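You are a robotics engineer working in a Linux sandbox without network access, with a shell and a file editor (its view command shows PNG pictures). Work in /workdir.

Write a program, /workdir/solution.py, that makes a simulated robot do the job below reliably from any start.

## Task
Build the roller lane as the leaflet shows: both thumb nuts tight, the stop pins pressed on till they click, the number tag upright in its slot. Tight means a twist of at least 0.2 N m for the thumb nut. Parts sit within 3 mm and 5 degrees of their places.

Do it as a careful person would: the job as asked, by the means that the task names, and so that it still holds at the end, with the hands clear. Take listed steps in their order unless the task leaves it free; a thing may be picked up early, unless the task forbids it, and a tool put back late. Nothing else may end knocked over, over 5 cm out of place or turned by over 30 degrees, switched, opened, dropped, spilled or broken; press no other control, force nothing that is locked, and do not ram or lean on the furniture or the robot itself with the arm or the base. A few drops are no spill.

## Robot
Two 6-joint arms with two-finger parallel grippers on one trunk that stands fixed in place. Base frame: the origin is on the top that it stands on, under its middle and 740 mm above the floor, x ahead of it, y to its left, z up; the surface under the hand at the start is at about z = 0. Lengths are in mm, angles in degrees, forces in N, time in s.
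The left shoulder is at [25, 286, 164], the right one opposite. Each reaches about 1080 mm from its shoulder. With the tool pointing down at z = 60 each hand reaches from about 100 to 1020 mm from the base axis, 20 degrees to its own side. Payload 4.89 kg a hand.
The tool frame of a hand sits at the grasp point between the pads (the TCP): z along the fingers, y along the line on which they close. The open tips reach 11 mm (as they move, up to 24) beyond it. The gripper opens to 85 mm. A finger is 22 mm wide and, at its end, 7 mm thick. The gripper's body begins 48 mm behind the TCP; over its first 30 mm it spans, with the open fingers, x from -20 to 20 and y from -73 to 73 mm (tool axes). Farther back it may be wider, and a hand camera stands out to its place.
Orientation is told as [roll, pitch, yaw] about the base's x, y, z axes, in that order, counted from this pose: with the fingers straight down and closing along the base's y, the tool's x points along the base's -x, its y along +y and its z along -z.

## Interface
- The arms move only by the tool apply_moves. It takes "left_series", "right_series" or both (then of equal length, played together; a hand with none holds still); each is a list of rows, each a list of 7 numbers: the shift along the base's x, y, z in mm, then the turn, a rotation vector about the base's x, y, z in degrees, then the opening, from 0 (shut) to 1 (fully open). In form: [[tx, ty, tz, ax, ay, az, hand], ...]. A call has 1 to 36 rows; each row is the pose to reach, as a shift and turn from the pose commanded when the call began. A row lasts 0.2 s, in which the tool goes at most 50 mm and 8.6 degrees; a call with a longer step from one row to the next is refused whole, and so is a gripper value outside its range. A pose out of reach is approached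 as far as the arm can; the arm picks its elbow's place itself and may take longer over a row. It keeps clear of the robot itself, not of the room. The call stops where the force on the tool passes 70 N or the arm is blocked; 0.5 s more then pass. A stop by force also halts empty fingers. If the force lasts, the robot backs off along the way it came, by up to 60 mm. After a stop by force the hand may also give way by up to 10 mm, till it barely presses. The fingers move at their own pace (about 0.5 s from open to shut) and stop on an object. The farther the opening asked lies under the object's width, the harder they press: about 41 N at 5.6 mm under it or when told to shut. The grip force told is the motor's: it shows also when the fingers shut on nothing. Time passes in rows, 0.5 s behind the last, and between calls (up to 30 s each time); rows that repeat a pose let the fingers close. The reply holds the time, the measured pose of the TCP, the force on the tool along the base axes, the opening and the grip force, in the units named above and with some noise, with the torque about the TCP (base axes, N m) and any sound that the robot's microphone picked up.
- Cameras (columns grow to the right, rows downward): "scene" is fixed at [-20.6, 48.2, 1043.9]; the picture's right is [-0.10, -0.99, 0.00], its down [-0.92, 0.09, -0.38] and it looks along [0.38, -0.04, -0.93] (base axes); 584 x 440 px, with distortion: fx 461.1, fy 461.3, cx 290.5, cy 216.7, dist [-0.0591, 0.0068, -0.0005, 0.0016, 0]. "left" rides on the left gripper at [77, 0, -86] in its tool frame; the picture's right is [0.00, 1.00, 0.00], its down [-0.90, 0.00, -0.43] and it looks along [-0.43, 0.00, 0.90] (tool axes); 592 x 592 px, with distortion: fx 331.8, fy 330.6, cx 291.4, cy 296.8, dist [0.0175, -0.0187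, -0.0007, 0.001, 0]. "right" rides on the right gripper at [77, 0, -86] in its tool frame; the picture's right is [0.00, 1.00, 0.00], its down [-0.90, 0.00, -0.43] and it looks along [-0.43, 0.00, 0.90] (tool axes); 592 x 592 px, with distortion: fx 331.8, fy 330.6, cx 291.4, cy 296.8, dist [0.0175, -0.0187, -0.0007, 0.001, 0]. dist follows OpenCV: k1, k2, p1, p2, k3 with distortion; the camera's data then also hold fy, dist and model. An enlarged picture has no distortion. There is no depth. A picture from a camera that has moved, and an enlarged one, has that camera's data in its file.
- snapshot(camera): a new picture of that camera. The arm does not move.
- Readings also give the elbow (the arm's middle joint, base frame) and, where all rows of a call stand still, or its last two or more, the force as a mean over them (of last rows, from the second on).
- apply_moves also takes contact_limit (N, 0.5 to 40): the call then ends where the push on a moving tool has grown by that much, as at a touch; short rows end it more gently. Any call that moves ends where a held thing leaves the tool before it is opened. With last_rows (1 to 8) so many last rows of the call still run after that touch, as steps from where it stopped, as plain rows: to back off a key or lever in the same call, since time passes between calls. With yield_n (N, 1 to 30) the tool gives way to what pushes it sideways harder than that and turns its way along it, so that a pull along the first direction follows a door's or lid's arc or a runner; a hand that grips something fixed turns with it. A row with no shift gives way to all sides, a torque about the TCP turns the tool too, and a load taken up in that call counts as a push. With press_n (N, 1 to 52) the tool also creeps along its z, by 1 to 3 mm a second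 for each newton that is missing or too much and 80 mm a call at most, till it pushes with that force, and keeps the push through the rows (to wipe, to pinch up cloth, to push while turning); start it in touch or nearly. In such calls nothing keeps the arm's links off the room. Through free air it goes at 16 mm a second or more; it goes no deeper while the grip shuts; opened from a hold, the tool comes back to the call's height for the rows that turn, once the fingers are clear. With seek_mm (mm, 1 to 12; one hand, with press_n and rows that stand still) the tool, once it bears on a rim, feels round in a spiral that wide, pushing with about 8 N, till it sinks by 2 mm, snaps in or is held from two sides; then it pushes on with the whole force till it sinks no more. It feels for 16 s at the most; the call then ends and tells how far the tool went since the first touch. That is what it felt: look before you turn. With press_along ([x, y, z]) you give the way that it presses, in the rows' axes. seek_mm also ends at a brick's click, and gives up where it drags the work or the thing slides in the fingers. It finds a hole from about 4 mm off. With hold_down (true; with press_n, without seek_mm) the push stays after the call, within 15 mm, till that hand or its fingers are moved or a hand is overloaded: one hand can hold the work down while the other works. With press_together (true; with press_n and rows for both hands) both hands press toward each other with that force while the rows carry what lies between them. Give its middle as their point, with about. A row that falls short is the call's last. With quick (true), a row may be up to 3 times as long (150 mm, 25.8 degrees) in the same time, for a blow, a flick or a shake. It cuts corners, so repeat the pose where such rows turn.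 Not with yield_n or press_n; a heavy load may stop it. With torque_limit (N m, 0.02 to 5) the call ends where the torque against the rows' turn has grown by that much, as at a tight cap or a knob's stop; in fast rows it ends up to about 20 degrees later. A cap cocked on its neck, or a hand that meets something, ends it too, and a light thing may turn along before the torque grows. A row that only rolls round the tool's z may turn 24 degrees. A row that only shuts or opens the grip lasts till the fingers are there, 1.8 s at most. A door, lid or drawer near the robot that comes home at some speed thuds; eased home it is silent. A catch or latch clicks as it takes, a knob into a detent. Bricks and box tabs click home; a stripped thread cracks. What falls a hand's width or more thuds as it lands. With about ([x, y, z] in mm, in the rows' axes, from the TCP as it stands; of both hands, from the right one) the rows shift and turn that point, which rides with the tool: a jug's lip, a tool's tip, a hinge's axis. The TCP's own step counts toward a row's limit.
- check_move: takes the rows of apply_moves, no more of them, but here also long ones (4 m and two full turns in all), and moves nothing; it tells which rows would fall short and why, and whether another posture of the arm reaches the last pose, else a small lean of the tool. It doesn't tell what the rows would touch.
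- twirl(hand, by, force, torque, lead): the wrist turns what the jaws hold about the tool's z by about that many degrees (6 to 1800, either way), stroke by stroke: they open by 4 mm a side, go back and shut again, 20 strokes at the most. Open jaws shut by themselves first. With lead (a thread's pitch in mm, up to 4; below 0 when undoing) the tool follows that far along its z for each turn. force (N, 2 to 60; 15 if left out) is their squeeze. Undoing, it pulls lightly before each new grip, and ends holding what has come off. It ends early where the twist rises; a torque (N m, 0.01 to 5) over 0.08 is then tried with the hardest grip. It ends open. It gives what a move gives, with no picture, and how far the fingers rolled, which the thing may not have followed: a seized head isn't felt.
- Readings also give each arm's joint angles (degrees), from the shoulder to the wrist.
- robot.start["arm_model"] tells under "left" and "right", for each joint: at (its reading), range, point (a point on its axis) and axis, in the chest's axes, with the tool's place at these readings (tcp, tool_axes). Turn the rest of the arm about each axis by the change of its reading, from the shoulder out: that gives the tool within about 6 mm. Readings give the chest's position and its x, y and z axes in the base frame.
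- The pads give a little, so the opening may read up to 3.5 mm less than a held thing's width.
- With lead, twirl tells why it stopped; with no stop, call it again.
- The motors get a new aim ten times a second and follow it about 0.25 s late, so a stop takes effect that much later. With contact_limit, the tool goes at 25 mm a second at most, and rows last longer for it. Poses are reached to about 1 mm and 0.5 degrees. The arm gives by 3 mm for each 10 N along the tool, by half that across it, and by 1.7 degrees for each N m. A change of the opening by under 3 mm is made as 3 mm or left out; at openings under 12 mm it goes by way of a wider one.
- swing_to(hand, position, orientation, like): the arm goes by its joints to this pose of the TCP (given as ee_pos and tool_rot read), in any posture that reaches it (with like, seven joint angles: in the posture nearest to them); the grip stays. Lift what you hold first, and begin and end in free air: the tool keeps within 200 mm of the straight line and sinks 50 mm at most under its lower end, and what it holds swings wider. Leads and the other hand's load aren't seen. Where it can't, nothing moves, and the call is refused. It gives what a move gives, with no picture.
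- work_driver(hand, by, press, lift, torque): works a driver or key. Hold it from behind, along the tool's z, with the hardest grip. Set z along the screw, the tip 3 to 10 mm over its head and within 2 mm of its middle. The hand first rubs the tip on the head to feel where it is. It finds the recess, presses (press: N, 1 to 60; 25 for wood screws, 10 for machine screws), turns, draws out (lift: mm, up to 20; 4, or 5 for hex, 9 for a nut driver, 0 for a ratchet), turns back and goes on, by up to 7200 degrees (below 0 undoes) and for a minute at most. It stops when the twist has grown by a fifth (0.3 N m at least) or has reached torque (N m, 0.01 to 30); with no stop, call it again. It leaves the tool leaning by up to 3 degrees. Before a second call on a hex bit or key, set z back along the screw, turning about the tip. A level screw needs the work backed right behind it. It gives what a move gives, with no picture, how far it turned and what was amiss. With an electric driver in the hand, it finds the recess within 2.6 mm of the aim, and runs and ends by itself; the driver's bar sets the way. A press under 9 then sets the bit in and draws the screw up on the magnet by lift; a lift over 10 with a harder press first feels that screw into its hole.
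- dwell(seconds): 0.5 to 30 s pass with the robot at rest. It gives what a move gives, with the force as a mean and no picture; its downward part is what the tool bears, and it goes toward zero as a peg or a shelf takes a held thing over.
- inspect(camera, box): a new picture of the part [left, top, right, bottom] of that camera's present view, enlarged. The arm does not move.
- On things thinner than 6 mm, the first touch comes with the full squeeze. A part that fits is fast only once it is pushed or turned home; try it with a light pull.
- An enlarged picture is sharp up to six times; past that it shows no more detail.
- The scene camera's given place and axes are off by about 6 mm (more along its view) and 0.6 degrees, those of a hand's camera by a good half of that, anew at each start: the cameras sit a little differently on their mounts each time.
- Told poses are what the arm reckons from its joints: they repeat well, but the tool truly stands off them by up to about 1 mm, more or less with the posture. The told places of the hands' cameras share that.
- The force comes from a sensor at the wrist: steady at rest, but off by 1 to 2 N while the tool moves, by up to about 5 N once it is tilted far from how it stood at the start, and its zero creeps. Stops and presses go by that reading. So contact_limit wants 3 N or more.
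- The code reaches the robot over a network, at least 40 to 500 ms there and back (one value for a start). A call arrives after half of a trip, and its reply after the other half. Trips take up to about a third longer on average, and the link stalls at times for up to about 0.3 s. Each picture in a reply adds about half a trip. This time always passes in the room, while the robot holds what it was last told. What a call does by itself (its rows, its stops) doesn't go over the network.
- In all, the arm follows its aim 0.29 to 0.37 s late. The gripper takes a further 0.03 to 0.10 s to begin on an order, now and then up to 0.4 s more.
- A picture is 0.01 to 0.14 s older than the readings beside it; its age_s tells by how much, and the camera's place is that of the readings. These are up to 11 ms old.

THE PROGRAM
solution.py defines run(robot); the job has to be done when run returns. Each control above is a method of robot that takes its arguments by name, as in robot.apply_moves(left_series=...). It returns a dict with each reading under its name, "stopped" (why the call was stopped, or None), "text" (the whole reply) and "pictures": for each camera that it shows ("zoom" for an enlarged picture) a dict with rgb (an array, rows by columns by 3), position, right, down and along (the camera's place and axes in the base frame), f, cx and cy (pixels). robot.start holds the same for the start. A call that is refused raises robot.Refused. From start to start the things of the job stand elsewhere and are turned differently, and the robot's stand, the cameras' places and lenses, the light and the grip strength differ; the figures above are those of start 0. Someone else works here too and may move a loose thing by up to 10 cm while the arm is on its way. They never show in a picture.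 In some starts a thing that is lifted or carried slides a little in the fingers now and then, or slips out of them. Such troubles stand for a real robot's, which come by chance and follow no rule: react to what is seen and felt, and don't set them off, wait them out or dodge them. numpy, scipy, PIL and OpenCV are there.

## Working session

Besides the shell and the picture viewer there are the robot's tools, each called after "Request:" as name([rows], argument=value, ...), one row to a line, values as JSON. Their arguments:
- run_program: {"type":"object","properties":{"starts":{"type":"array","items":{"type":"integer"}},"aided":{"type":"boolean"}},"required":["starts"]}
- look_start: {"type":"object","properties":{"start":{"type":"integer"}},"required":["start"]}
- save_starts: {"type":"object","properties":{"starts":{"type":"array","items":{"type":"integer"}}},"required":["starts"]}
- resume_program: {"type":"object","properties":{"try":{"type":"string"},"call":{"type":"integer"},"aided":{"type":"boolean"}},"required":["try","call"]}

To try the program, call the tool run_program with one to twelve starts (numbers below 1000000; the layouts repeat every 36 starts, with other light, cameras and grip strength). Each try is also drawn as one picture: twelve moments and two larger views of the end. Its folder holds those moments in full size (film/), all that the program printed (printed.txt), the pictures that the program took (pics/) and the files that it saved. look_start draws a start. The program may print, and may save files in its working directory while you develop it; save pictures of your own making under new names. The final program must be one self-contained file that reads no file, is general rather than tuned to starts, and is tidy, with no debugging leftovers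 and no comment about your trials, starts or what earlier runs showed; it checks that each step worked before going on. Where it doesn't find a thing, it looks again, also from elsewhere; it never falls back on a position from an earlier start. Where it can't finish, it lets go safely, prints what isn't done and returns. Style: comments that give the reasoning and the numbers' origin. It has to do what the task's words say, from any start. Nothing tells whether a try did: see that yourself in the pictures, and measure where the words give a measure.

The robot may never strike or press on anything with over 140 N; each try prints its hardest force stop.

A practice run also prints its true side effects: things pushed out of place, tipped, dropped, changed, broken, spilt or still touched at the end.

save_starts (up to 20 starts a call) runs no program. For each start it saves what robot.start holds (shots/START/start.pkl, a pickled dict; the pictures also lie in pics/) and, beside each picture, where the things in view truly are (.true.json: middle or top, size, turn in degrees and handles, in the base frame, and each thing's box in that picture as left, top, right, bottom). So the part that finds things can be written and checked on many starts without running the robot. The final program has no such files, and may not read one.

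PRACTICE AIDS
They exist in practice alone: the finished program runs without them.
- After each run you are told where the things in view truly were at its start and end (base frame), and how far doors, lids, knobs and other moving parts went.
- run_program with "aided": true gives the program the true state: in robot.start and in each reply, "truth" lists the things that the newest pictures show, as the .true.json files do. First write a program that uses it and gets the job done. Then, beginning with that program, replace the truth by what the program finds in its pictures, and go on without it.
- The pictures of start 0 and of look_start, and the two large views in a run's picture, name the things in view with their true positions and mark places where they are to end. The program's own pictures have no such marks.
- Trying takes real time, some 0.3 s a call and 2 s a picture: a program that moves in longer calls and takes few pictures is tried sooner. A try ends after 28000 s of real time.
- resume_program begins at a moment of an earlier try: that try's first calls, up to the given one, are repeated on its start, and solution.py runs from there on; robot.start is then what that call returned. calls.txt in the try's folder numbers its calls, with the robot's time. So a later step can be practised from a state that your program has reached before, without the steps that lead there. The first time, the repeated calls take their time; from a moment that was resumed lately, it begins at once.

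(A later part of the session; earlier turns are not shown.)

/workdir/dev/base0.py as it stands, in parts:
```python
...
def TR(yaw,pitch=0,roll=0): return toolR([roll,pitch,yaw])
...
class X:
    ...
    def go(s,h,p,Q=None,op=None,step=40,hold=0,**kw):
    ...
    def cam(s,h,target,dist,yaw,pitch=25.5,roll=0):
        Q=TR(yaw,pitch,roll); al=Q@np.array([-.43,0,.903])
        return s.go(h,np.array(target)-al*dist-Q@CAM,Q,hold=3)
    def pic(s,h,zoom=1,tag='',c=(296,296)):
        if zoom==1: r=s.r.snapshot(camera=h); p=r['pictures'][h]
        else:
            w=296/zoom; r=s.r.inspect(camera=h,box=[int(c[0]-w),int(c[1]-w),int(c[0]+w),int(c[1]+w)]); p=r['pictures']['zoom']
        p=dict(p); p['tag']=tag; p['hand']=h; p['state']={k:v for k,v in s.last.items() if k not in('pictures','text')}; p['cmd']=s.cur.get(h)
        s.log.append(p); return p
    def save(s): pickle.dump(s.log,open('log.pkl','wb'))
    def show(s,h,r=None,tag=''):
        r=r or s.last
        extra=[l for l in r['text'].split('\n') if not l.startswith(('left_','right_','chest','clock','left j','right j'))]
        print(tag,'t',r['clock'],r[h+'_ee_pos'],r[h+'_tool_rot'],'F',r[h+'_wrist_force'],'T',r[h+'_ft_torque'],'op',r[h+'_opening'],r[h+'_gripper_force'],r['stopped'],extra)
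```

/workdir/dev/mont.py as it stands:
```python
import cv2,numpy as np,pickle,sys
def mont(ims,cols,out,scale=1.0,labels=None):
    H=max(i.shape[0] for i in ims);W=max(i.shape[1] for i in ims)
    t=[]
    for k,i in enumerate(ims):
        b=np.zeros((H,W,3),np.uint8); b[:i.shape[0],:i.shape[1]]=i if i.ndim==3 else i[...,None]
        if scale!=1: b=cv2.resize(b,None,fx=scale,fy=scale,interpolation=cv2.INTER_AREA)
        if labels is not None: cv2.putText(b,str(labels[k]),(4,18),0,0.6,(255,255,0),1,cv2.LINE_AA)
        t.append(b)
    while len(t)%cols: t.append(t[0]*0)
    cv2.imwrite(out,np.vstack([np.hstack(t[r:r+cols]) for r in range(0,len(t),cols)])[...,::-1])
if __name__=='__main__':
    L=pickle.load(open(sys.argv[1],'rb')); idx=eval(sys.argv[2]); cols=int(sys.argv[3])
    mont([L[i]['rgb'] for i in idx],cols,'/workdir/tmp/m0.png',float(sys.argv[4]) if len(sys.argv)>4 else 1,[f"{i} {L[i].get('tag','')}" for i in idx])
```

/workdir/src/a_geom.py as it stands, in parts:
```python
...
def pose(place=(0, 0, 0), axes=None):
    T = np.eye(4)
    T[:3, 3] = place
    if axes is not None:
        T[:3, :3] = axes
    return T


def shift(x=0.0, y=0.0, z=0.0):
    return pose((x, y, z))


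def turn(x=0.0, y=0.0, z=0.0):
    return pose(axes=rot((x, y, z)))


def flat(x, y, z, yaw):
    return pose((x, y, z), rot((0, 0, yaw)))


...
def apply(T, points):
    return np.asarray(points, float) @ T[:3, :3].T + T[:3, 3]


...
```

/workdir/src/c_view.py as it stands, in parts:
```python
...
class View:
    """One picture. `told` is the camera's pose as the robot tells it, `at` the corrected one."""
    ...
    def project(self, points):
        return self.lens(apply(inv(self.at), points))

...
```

View /workdir/tmp/m0.png

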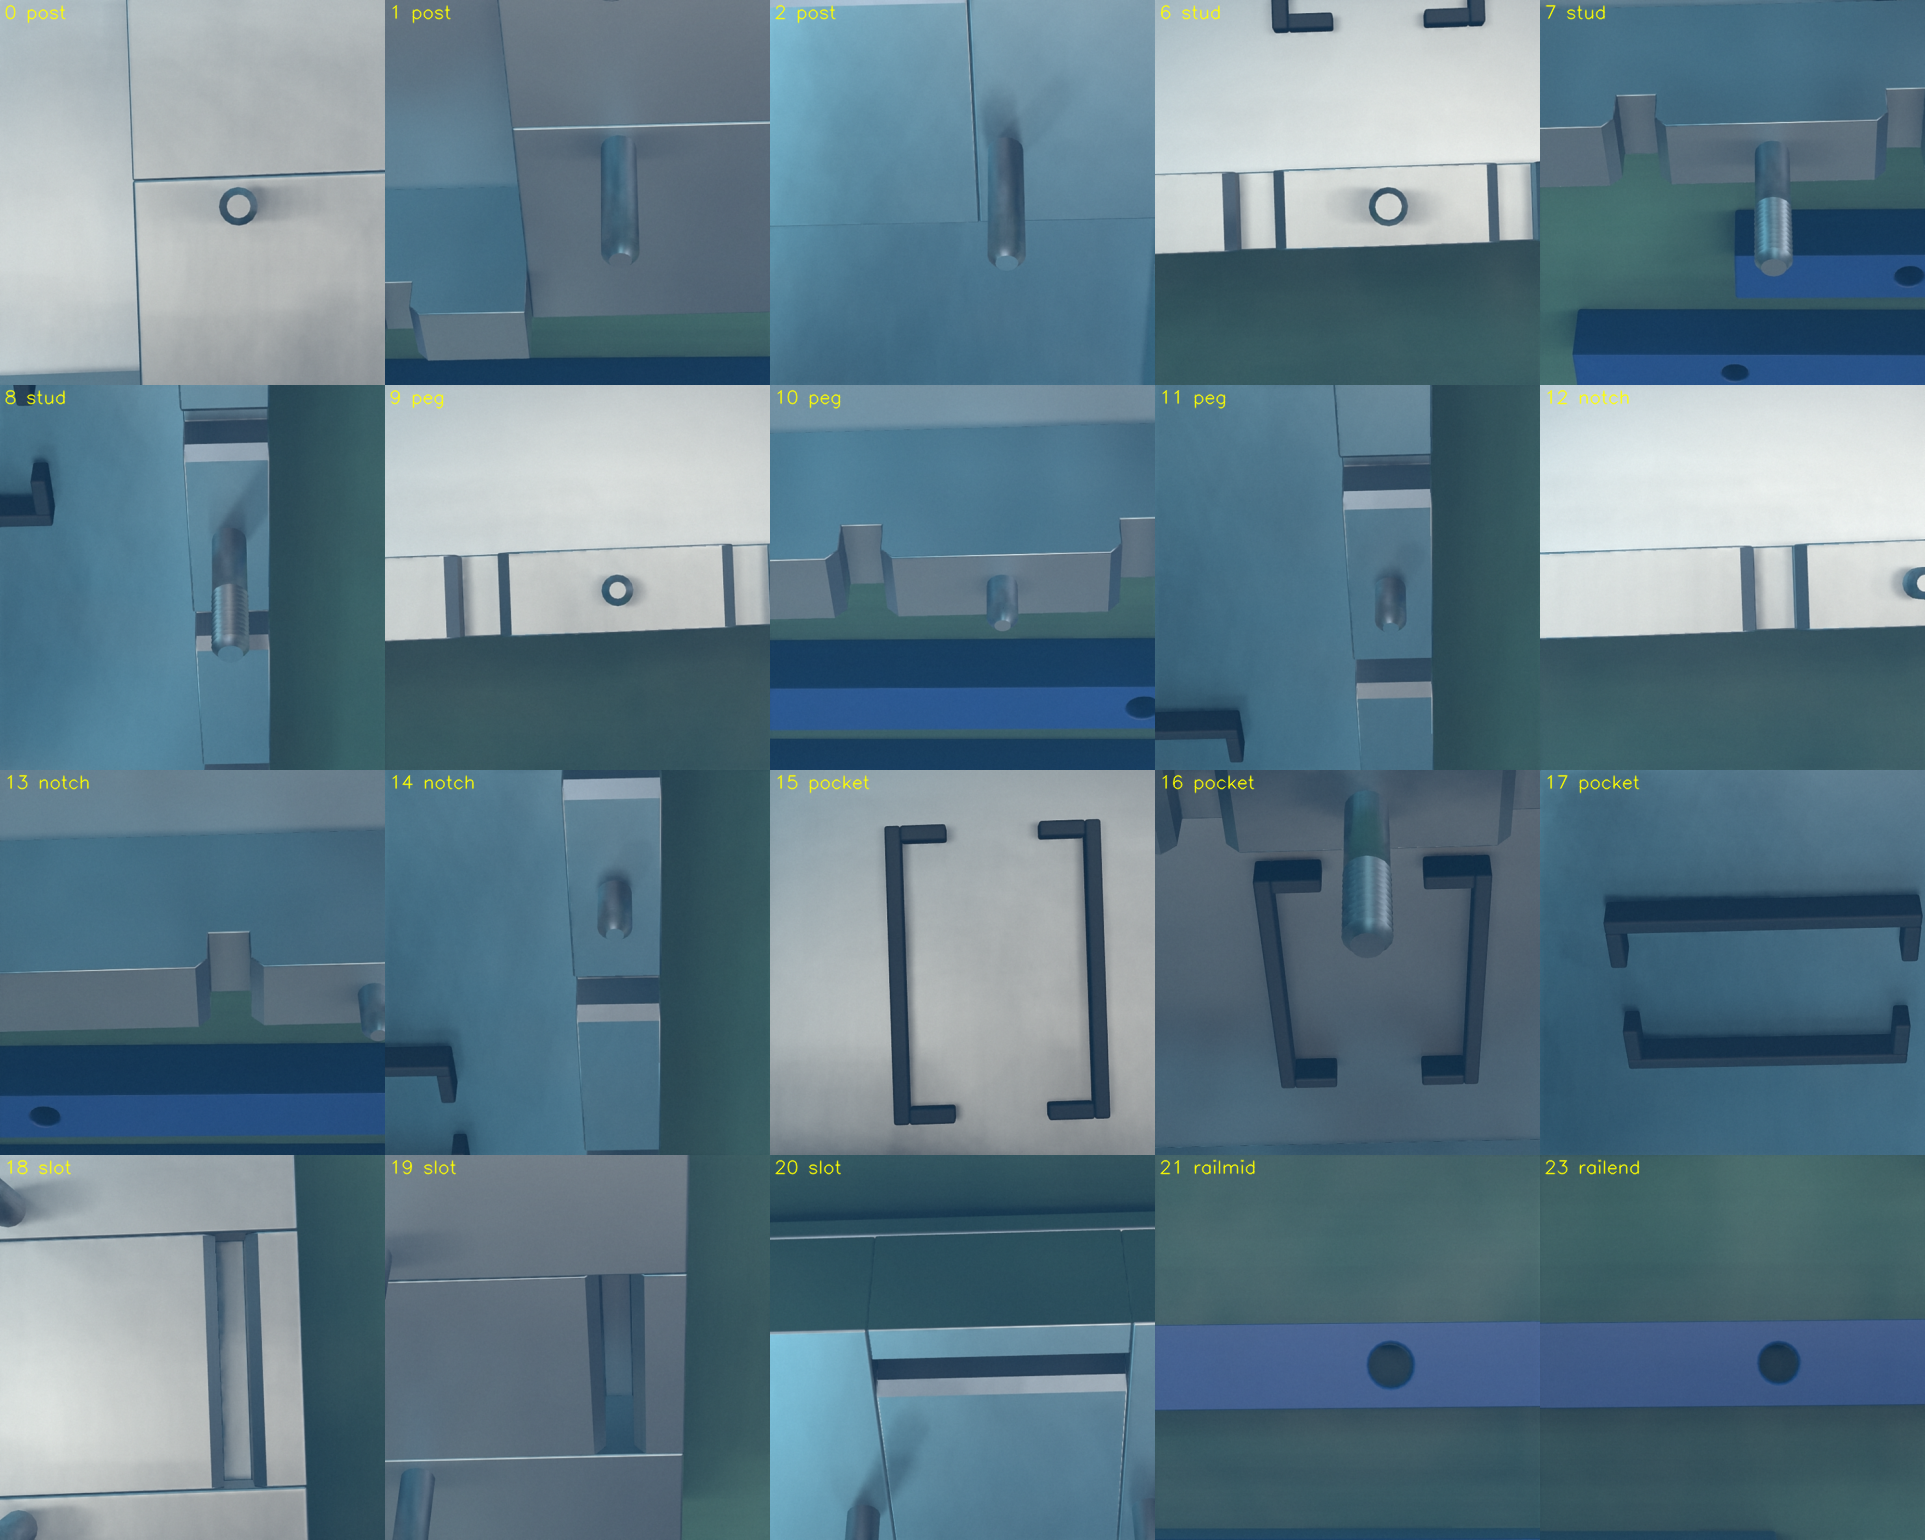

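```bash
cd /workdir; grep -v STOP runs/006_start0/printed.txt | grep -v short| cut -c1-130; python3 dev/mont.py runs/006_start0/log.pkl "[26,33,34,35,38,42,43,44,45,46,47,48,49,50,32]" 5 0.65
```

```text
op t 150.1 [329.4, 399.6, 45.4] [0.0, 0.2, -0.1] F [-0.2, 0.3, 0.4] T [-0.04, -0.02, 0.02] op 85.2 0.0 None []
touch t 156.0 [330.6, 399.7, 11.1] [0.0, 0.1, -0.1] F [0.3, 0.4, 1.0] T [-0.09, 0.01, 0.01] op 85.2 0.0 stopped in row 26 (left ha
dwell t 157.1 [330.6, 399.7, 11.1] [0.0, 0.1, -0.1] F [0.2, 0.5, 0.7] T [-0.09, -0.02, 0.01] op 85.2 0.5 None []
op t 159.0 [329.3, 399.6, 44.6] [0.0, 0.2, -0.1] F [-0.2, 0.4, -0.7] T [-0.06, -0.04, -0.01] op 59.1 0.0 None []
touch t 163.7 [330.0, 400.0, 19.4] [0.0, 0.1, -0.1] F [0.0, 0.2, 0.8] T [-0.04, -0.05, 0.01] op 59.1 0.2 stopped in row 19 (left h
dwell t 164.8 [330.0, 400.0, 19.4] [0.0, 0.1, -0.1] F [-0.2, 0.3, 0.4] T [-0.04, -0.05, 0.01] op 59.1 0.0 None []
op t 166.8 [329.3, 399.8, 44.8] [0.0, 0.1, -0.2] F [0.0, 0.1, -0.7] T [0.0, -0.01, -0.02] op 42.4 0.1 None []
touch t 171.0 [329.6, 400.1, 22.5] [0.0, 0.1, -0.1] F [0.2, 1.0, 0.3] T [-0.14, -0.01, 0.02] op 42.4 0.0 stopped in row 17 (left h
dwell t 172.2 [329.6, 400.1, 22.5] [0.0, 0.1, -0.1] F [0.2, 0.5, 0.4] T [-0.07, 0.01, 0.03] op 42.4 0.1 None []
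op t 174.1 [330.1, 399.7, 44.8] [0.1, 0.1, -0.2] F [-0.4, 0.2, -0.6] T [-0.01, -0.06, -0.02] op 34.8 0.0 None []
touch t 178.2 [329.6, 399.9, 23.6] [0.1, 0.1, -0.2] F [-0.2, 0.0, 0.7] T [-0.03, -0.05, 0.01] op 34.8 0.1 stopped in row 17 (left 
dwell t 179.3 [329.6, 399.9, 23.6] [0.1, 0.1, -0.2] F [-0.2, 0.2, 0.6] T [-0.05, -0.04, 0.01] op 34.8 0.1 None []
op t 181.2 [330.2, 399.5, 44.5] [0.1, 0.1, -0.2] F [-0.6, 0.5, -0.6] T [-0.08, -0.09, -0.02] op 25.2 0.0 None []
touch t 185.2 [330.2, 399.8, 24.3] [0.1, 0.1, -0.2] F [-0.2, 0.5, 0.3] T [-0.08, -0.09, 0.01] op 25.2 0.0 stopped in row 16 (left 
dwell t 186.4 [330.1, 399.8, 24.3] [0.1, 0.1, -0.2] F [-0.4, 0.7, 0.2] T [-0.1, -0.08, 0.01] op 25.2 0.0 None []
op t 188.3 [329.6, 399.9, 44.8] [0.0, 0.1, -0.2] F [-0.3, 0.1, -1.7] T [-0.02, -0.07, -0.01] op 20.0 15.3 None []
touch t 192.2 [330.0, 400.1, 24.7] [0.1, 0.2, -0.2] F [0.1, 0.3, 0.5] T [-0.03, 0.08, 0.0] op 20.0 15.5 stopped in row 16 (left ha
dwell t 193.4 [330.0, 400.1, 24.7] [0.1, 0.1, -0.2] F [-0.5, -0.1, 0.5] T [-0.01, 0.03, 0.05] op 20.0 15.6 None []
op t 195.3 [329.5, 399.9, 44.9] [0.1, 0.1, -0.2] F [0.0, 0.4, -1.4] T [-0.05, -0.03, 0.0] op 20.0 40.8 None []
touch t 199.3 [329.9, 400.1, 24.7] [0.1, 0.1, -0.2] F [-0.3, 0.0, 1.1] T [-0.04, -0.05, 0.0] op 20.0 40.1 stopped in row 16 (left 
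dwell t 200.5 [330.0, 400.1, 24.7] [0.1, 0.1, -0.2] F [0.1, 0.5, -0.4] T [-0.09, -0.04, 0.02] op 20.0 40.8 None []
op t 202.4 [329.7, 400.0, 44.6] [0.1, 0.1, -0.2] F [0.1, 0.3, -1.1] T [-0.04, -0.01, 0.0] op 20.0 40.3 None []
touch t 206.4 [330.3, 400.1, 24.6] [0.1, 0.1, -0.2] F [0.0, 0.0, 0.4] T [0.01, -0.07, 0.01] op 20.0 40.5 stopped in row 16 (left h
dwell t 207.5 [330.3, 400.1, 24.6] [0.1, 0.1, -0.2] F [-0.2, 0.0, 1.8] T [-0.01, 0.08, 0.05] op 20.0 40.7 None []
```

View /workdir/tmp/m0.png

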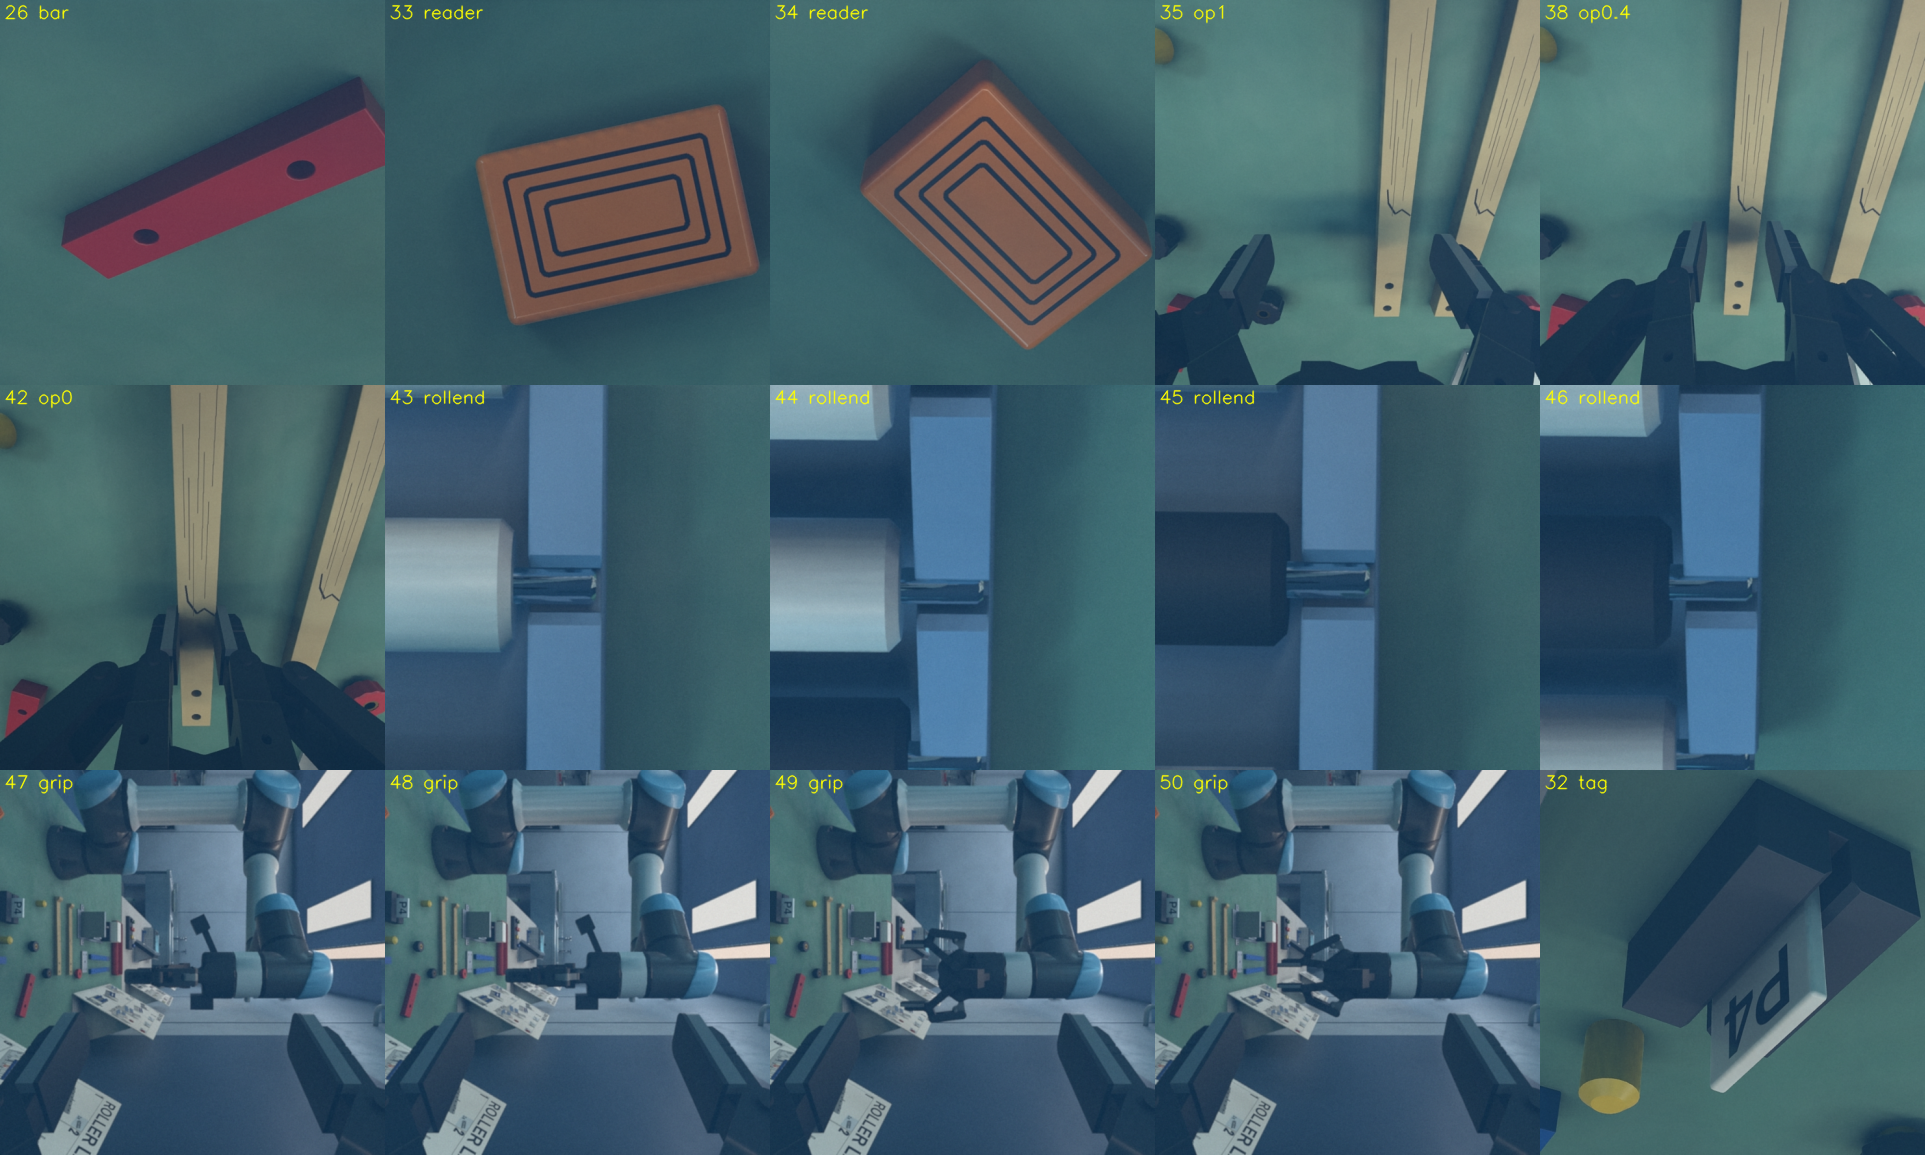

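```bash
cd /workdir/dev; cat > meas.py <<'EOF'
import pickle
exec(open('/workdir/src/a_geom.py').read()); exec(open('/workdir/src/c_view.py').read())
from mont import mont
TF,M,_,_,_=pickle.load(open('/workdir/dev/dims.pkl','rb'))
def plane(v,T,xr,yr,px=460,step=5,gain=1.0):
    res=max(xr[1]-xr[0],yr[1]-yr[0])/px
    X,Y=np.meshgrid(np.arange(xr[0],xr[1],res),np.arange(yr[1],yr[0],-res))
    uv=v.project(apply(T,np.stack([X,Y,X*0],-1))).astype(np.float32)
    im=cv2.remap(v.rgb,uv[...,0],uv[...,1],cv2.INTER_CUBIC); im=np.clip(im*gain,0,255).astype(np.uint8)
    for x in np.arange(np.ceil(xr[0]/step)*step,xr[1],step):
        u=int(round((x-xr[0])/res)); im[::5,u:u+1]=(255,255,0); cv2.putText(im,'%g'%x,(u-8,im.shape[0]-4),0,.35,(255,255,0),1)
    for y in np.arange(np.ceil(yr[0]/step)*step,yr[1],step):
        u=int(round((yr[1]-y)/res)); im[u:u+1,::5]=(255,255,0); cv2.putText(im,'%g'%y,(0,u+4),0,.35,(255,255,0),1)
    return im
EOF
python3 -c "
from meas import *
L=pickle.load(open('../runs/006_start0/log.pkl','rb'))
v=lambda i:View(L[i],M)
ims=[plane(v(0),TF@shift(-158,26,57),(-10,10),(-10,10),step=2),plane(v(3),TF@shift(-158,-26,57),(-10,10),(-10,10),step=2),
plane(v(1),TF@shift(-158,26,0)@turn(90),(-20,20),(25,65)),plane(v(7),TF@shift(0,64,0)@turn(90),(-20,20),(30,70)),
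plane(v(10),TF@shift(-92,64,0)@turn(90),(-10,10),(35,55),step=2),plane(v(13),TF@shift(-69,57,0)@turn(90),(-10,10),(25,45),step=2),
plane(v(6),TF@shift(0,64,65),(-10,10),(-10,10),step=2),plane(v(9),TF@shift(-92,64,48),(-10,10),(-10,10),step=2),
plane(v(15),TF@shift(0,0,11),(-32,32),(-32,32)),plane(v(17),TF@shift(-21,0,0)@turn(0,0,90)@turn(90),(10,35),(0,20),step=2,gain=1.5),
plane(v(18),TF@shift(-194,0,30),(-14,14),(-4,24),step=2),plane(v(19),TF@shift(-194,21,0)@turn(90),(-14,14),(8,36),step=2,gain=1.5)]
mont(ims,4,'../tmp/m0.png',labels=['post','post-','post side','stud','peg','notch','stud','peg','pocket','pocket side','slot','slot end'])
"

```

```text
(no output)
```

View /workdir/tmp/m0.png

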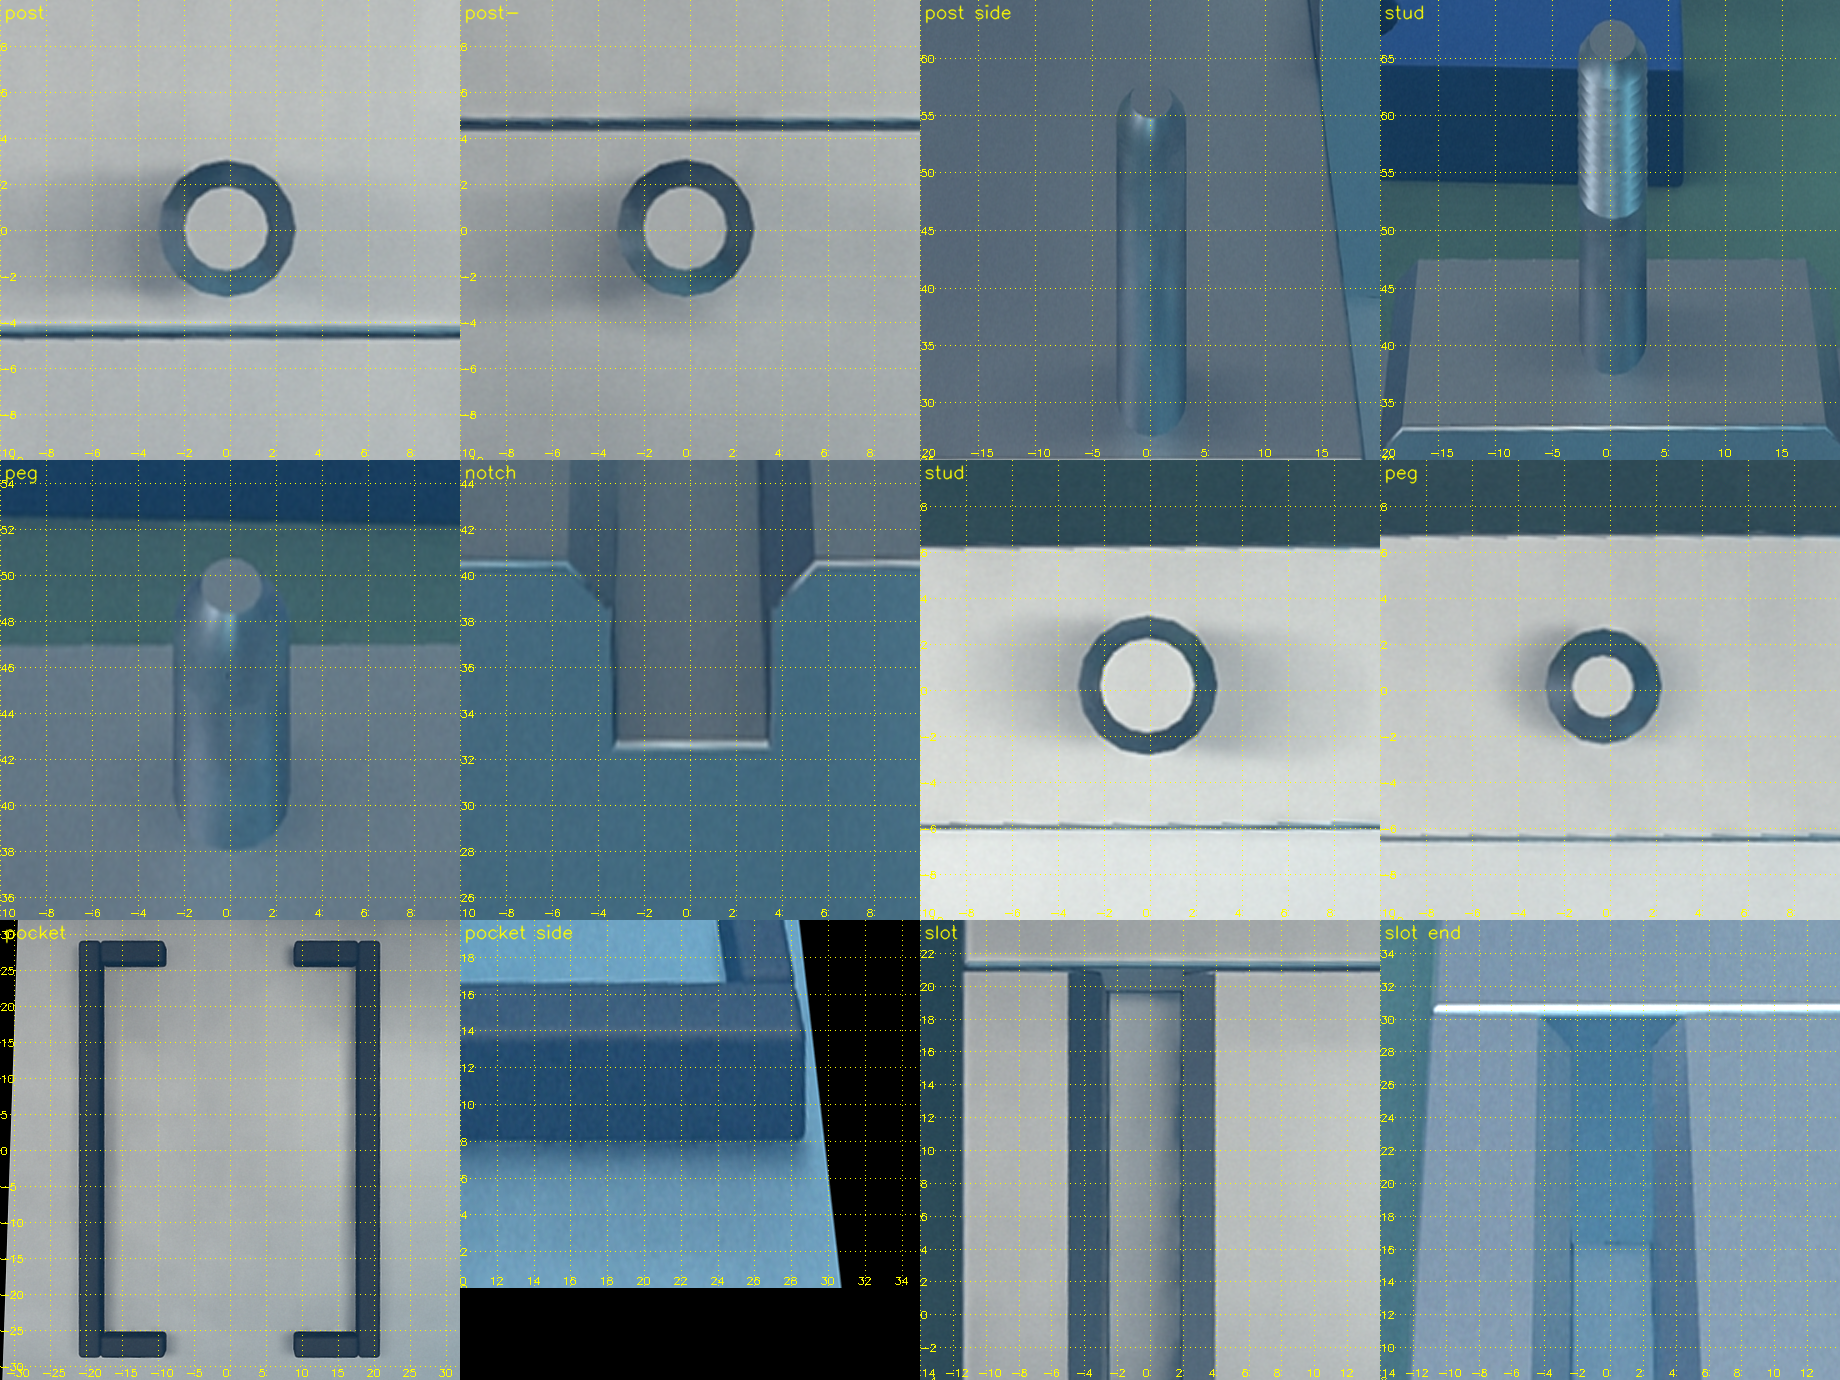

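```bash
cd /workdir/dev; python3 -c "
from meas import *
L=pickle.load(open('../runs/006_start0/log.pkl','rb'))
L5=pickle.load(open('../runs/005_start0/log.pkl','rb'))
v=lambda i:View(L[i],M)
w=lambda i:View(L5[i],M)
o=shift(1.9,1.1,0.7)
ims=[plane(v(21),o@flat(376,35,14,-90),(-10,10),(-10,10),step=2),plane(v(23),o@flat(376,35,14,-90),(-102,-82),(-10,10),step=2),
plane(v(25),o@flat(454,244,12,-116),(-15,15),(10,40),step=2,gain=1.5),plane(v(25),o@flat(454,244,12,-116),(-15,15),(-40,-10),step=2,gain=1.5),
plane(v(27),o@flat(407,333,17,0),(-16,16),(-16,16),step=2,gain=1.8),plane(v(28),o@flat(407,333,0,-60)@turn(90),(-20,20),(-15,30),step=5,gain=2),
plane(v(29),o@flat(334,167,20,0),(-10,10),(-10,10),step=2,gain=1.5),plane(v(30),o@flat(334,167,0,-60)@turn(90),(-20,20),(-10,30),step=2,gain=1.5),
plane(v(33),o@flat(83,128,15,-38),(-28,28),(-28,28),step=4,gain=1.5),plane(v(31),o@flat(267,175,42,-2),(-28,28),(-28,28),step=4,gain=1.5),
plane(View(L[43]),flat(301,-421,24,-63),(-20,20),(40,80),step=2,gain=1.2),plane(View(L[44]),flat(301,-421,24,-63),(-20,20),(40,80),step=2,gain=1.2)]
mont(ims,4,'../tmp/m0.png',labels='railmid railend bar bar nut nutside pin pinside reader tag roller roller'.split())
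ims=[]
for i in (47,49,50):
    T=pose(*L[i]['other'])
    P=T@(turn(90) if i==47 else turn(0,0,90)@turn(90))
    ims.append(plane(View(L[i]),P,(-130,130),(-300,40),px=800,step=20,gain=1.8))
mont(ims,3,'../tmp/m1.png')
"

```

```text
(no output)
```

View /workdir/tmp/m0.png

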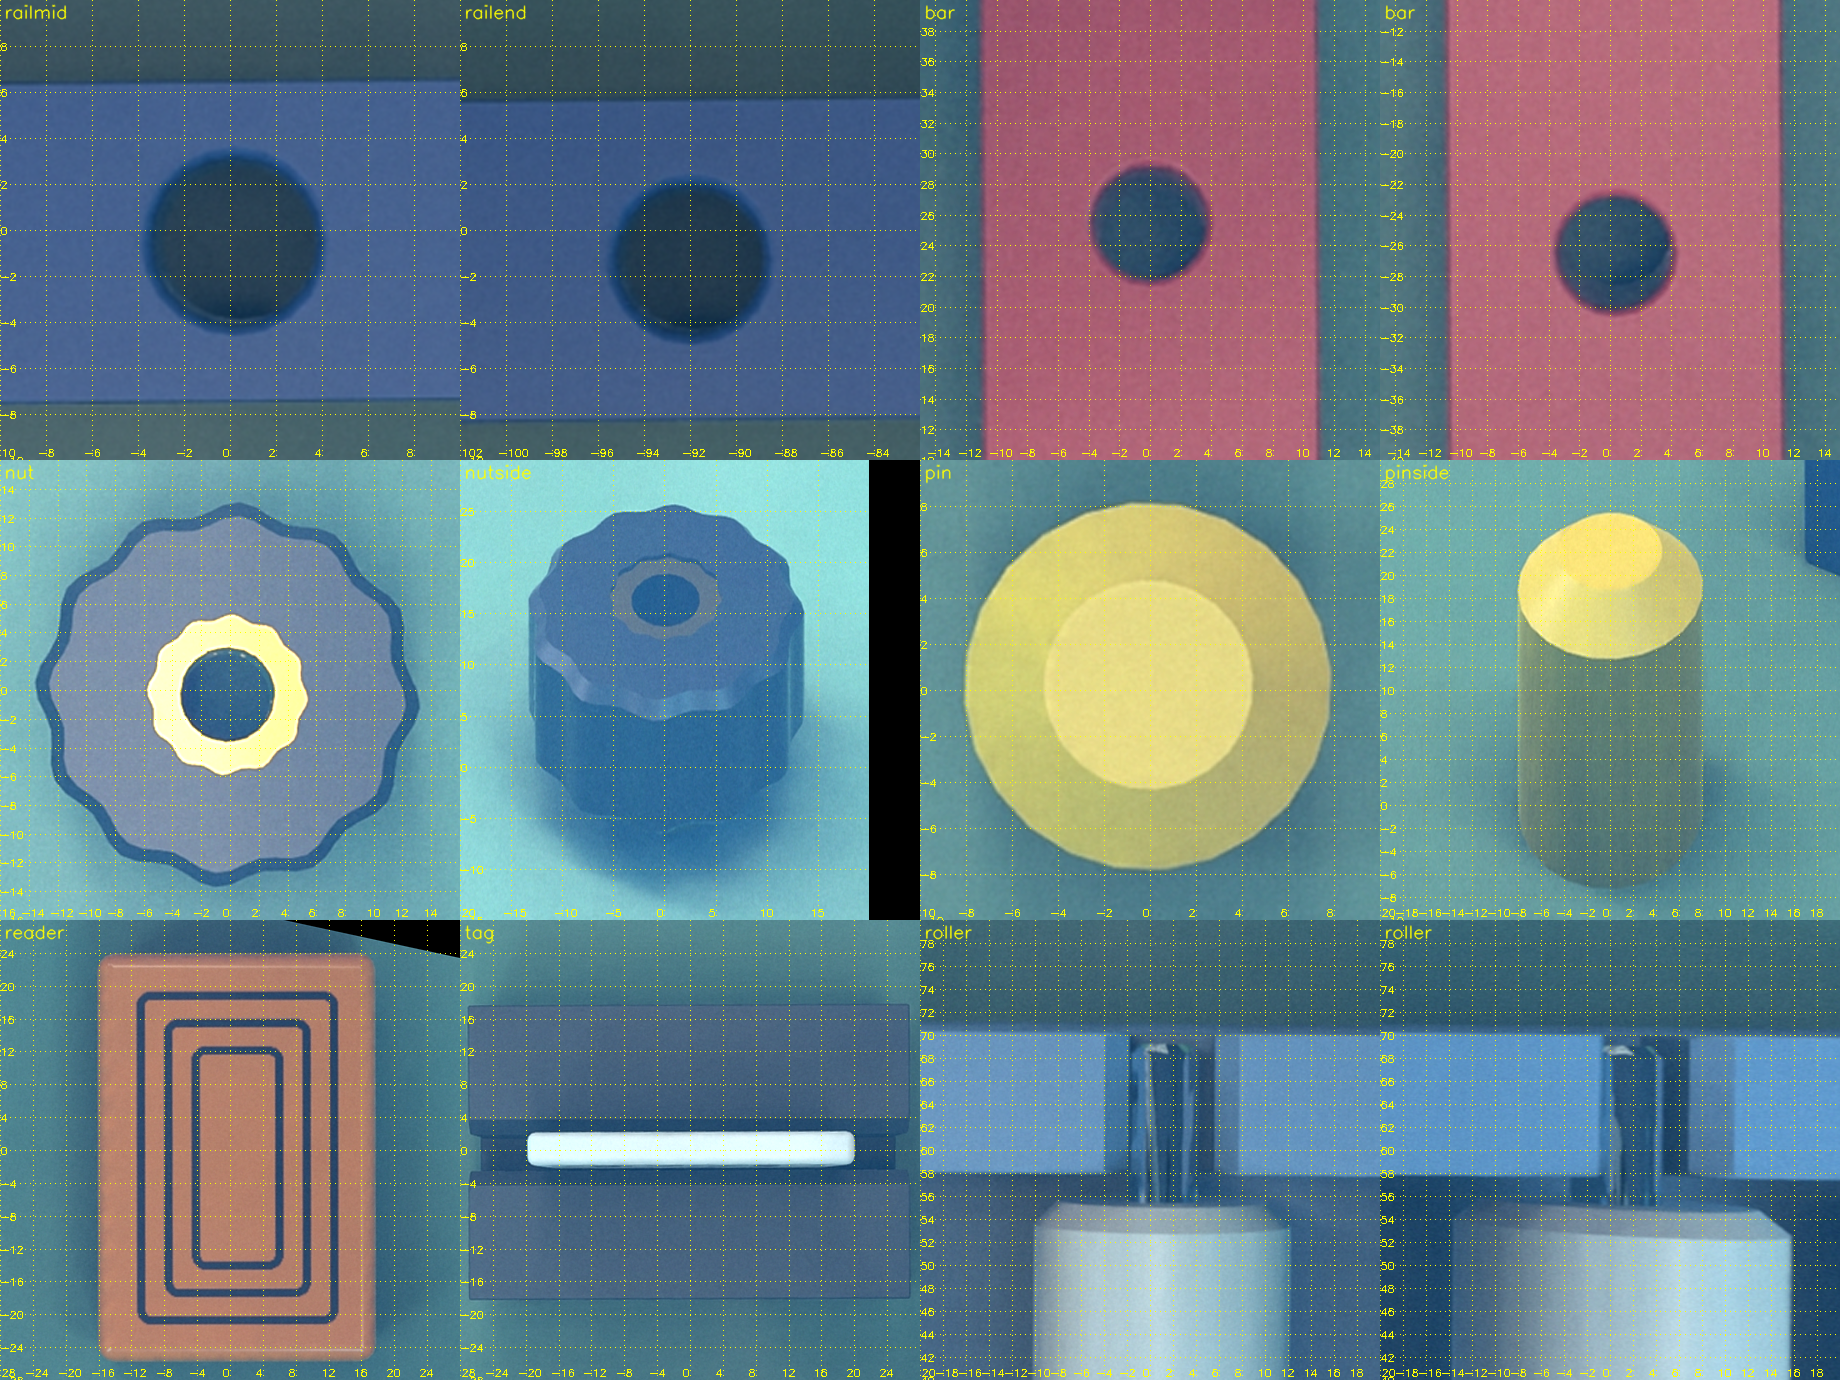

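View /workdir/tmp/m1.png

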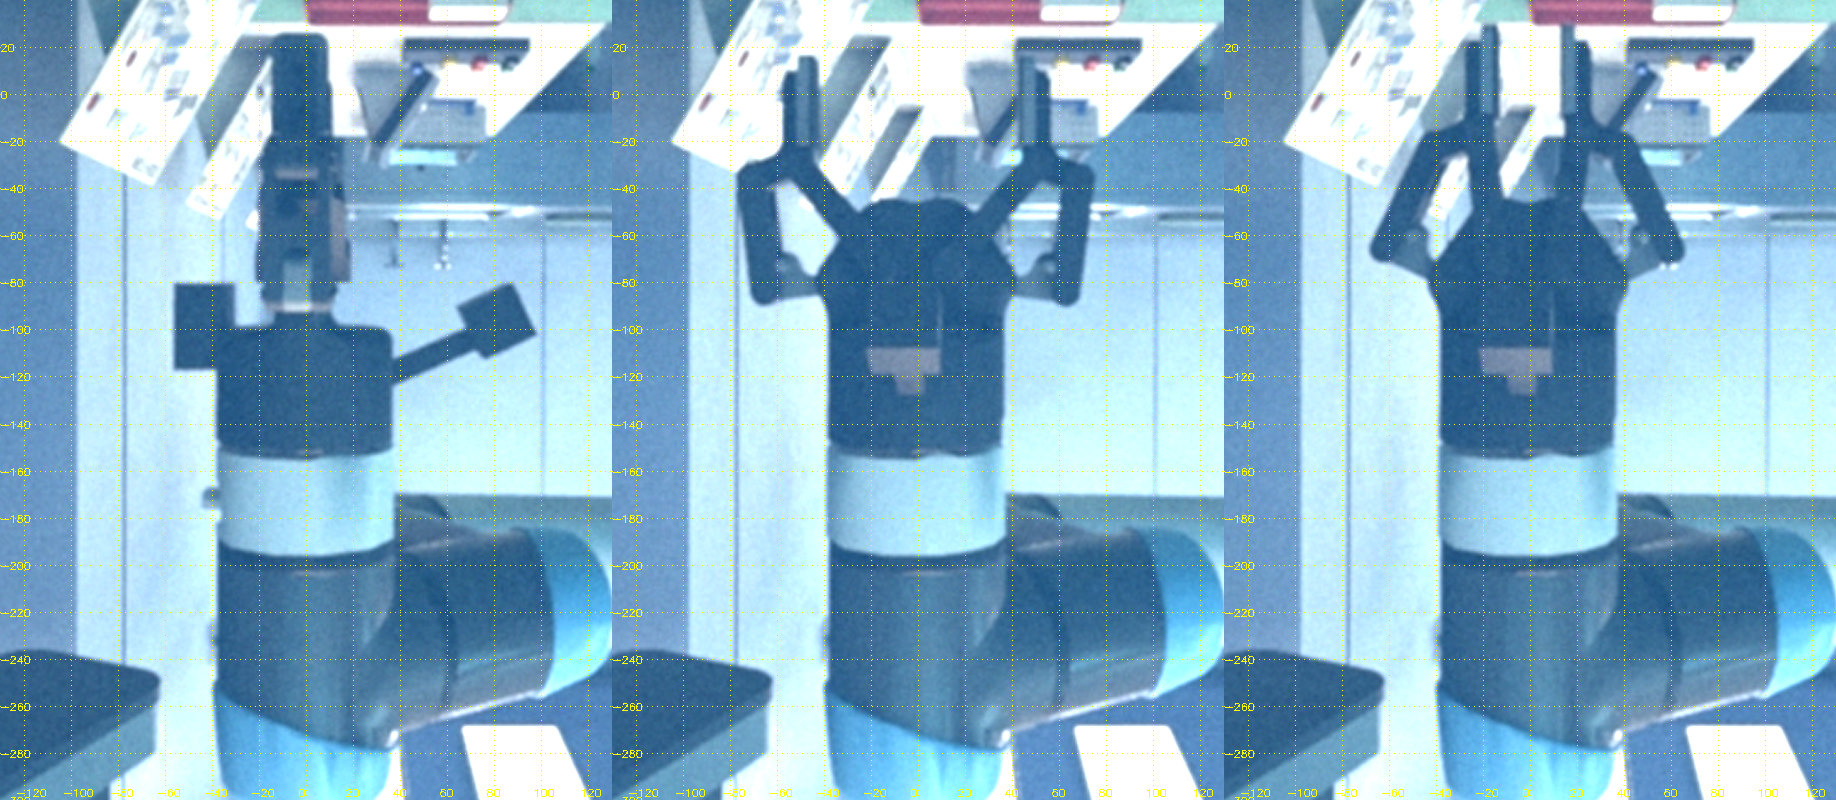

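```bash
cd /workdir/dev; cat > e3.py <<'EOF'
def run(robot):
    x=X(robot); h='left'
    x.go('right',[500,-600,320])
    x.go(h,[400,300,300])
    def chk(h,p,Q):
        p0,Q0=x.cur[h]; rv=Rot.from_matrix(Q@Q0.T).as_rotvec(degrees=True)
        r=robot.check_move(**{h+'_series':[[*(np.array(p)-p0),*rv,.4]]})
        print(h,np.round(p),r['text'])
    x.go(h,[400,300,25+100],op=.4)
    for yaw in (0,90,179):
        print('yaw',yaw)
        for r in (260,230,210,195,180,160,140):
            chk(h,[60+r*.7,420-r*.714,25],TR(yaw))
    print('post')
    for p in ((140,0),(120,0),(100,0),(80,60),(60,100),(45,121),(20,130)):
        for yaw in (0,179): chk(h,[*p,25],TR(yaw))
    print('far')
    for y in (-200,-300,-350,-400,-450,-500): chk(h,[300,y,40],TR(0))
    x.go(h,[400,300,300]); 
    x.go(h,[500,600,500]); x.go('right',[500,-200,320]); x.go('right',[400,200,300])
    for p in ((174,460),(193,374),(33,290),(165,320),(111,258),(73,220)):
        for yaw in (0,90,179,-90): chk('right',[*p,25],TR(yaw))
    x.show('left'); x.show('right'); print(x.last['left_joint angles'],x.last['right_joint angles'])
    robot.snapshot(camera='scene')
    x.cam('right',(0,0,100),400,0,60); x.pic('right',1,'post')
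    x.go('right',[350,-300,300],TR(0,25))
    x.cam('right',(0,0,100),400,-50,60); x.pic('right',1,'post')
    x.save()
EOF
cat base0.py e3.py > ../solution.py
```

```text
(no output)
```

Request:
run_program(starts=[0])

```text
start 0: the program ran to its end; ended at 34 s after 78 calls; force stops 0; side effects: none; picture: runs/007_start0/film.png
truly, at the start (base frame, mm): lane frame middle [250.0, -63.0, 33.0], turned -88.0 degrees; tag reader middle [83.0, 128.0, 8.0], turned -38.0 degrees; lane roller middle [245.0, -309.0, 24.0], turned -63.0 degrees; brake roller middle [320.0, -459.0, 24.0], turned -63.0 degrees; lane roller middle [264.0, -346.0, 24.0], turned -63.0 degrees; lane roller middle [283.0, -384.0, 24.0], turned -63.0 degrees; lane roller middle [301.0, -421.0, 24.0], turned -63.0 degrees; lane roller middle [339.0, -496.0, 24.0], turned -63.0 degrees; guide rail middle [376.0, 35.0, 7.0], turned -90.0 degrees; guide rail middle [411.0, -3.0, 7.0], turned -90.0 degrees; stop bar middle [454.0, 244.0, 6.0], turned -116.0 degrees; number tag middle [267.0, 175.0, 24.0], turned -2.0 degrees; thumb nut middle [407.0, 333.0, 9.0], turned -124.0 degrees; stop pin middle [232.0, 303.0, 11.0], turned 123.0 degrees; thumb nut middle [341.0, 269.0, 9.0], turned 39.0 degrees; stop pin middle [334.0, 167.0, 11.0], turned 50.0 degrees
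truly, at the end (base frame, mm): lane frame middle [250.0, -63.0, 33.0], turned -88.0 degrees; tag reader middle [83.0, 128.0, 8.0], turned -38.0 degrees; lane roller middle [245.0, -309.0, 24.0], turned -63.0 degrees; brake roller middle [320.0, -459.0, 24.0], turned -63.0 degrees; lane roller middle [283.0, -384.0, 24.0], turned -63.0 degrees; lane roller middle [301.0, -421.0, 24.0], turned -63.0 degrees; lane roller middle [339.0, -496.0, 24.0], turned -63.0 degrees; guide rail middle [376.0, 35.0, 7.0], turned -90.0 degrees; guide rail middle [411.0, -3.0, 7.0], turned -90.0 degrees; stop bar middle [454.0, 244.0, 6.0], turned -116.0 degrees; number tag middle [267.0, 175.0, 24.0], turned -2.0 degrees; thumb nut middle [407.0, 333.0, 9.0], turned -124.0 degrees; stop pin middle [232.0, 303.0, 11.0], turned 123.0 degrees; thumb nut middle [341.0, 269.0, 9.0], turned 39.0 degrees; stop pin middle [334.0, 167.0, 11.0], turned 50.0 degrees; roller holder middle [292.0, -403.0, 14.0], turned -63.0 degrees
; no clear posture reaches the last pose from here)
right [165 320  25] right hand would fall short: row 1 (row 1: the arm would meet the other arm; short by 209.0 mm and 99.0 degrees; no clear posture reaches the last pose from here)
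right [165 320  25] right hand would fall short: row 1 (row 1: the arm would meet the other arm; short by 204.0 mm and 48.0 degrees; no clear posture reaches the last pose from here)
right [111 258  25] right hand would fall short: row 1 (row 1: the arm would meet the other arm; short by 213.0 mm and 0.0 degrees; no clear posture reaches the last pose from here)
right [111 258  25] right hand would fall short: row 1 (row 1: the arm would meet the other arm; short by 232.0 mm and 52.0 degrees; no clear posture reaches the last pose from here)
right [111 258  25] right hand would fall short: row 1 (row 1: the arm would meet the other arm; short by 233.0 mm and 104.0 degrees; no clear posture reaches the last pose from here)
right [111 258  25] right hand would fall short: row 1 (row 1: the arm would meet the other arm; short by 231.0 mm and 51.0 degrees; no clear posture reaches the last pose from here)
right [ 73 220  25] right hand would fall short: row 1 (row 1: the arm would meet the other arm; short by 215.0 mm and 0.0 degrees; no clear posture reaches the last pose from here; it does with the tool turned by [15.0, 0.0, 0.0] degrees about the base axes)
right [ 73 220  25] right hand would fall short: row 1 (row 1: the arm would meet the other arm; short by 254.0 mm and 53.0 degrees; no clear posture reaches the last pose from here; it does with the tool turned by [0.0, -15.0, 0.0] degrees about the base axes)
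right [ 73 220  25] right hand would fall short: row 1 (row 1: the arm would meet the other arm; short by 243.0 mm and 102.0 degrees; no clear posture reaches the last pose from here; it does with the tool turned by [15.0, 0.0, 0.0] degrees about the base axes)
right [ 73 220  25] right hand would fall short: row 1 (row 1: the arm would meet the other arm; short by 247.0 mm and 52.0 degrees; no clear posture reaches the last pose from here; it does with the tool turned by [11.0, -11.0, 0.0] degrees about the base axes)
 t 21.6 [499.7, 599.9, 500.0] [0.0, 0.0, 0.0] F [-0.5, 0.2, -0.4] T [-0.04, -0.09, 0.0] op 34.5 0.0 None []
 t 21.6 [400.4, 199.5, 299.7] [-0.2, 0.0, 0.1] F [-0.3, 0.7, 0.2] T [-0.08, -0.07, 0.01] op 85.2 0.0 None []
[-38.6, -0.7, 0.0, 67.7, 67.1, 90.0, -38.6] [50.3, 28.5, 0.0, 60.8, 89.2, 90.2, 50.3]
```

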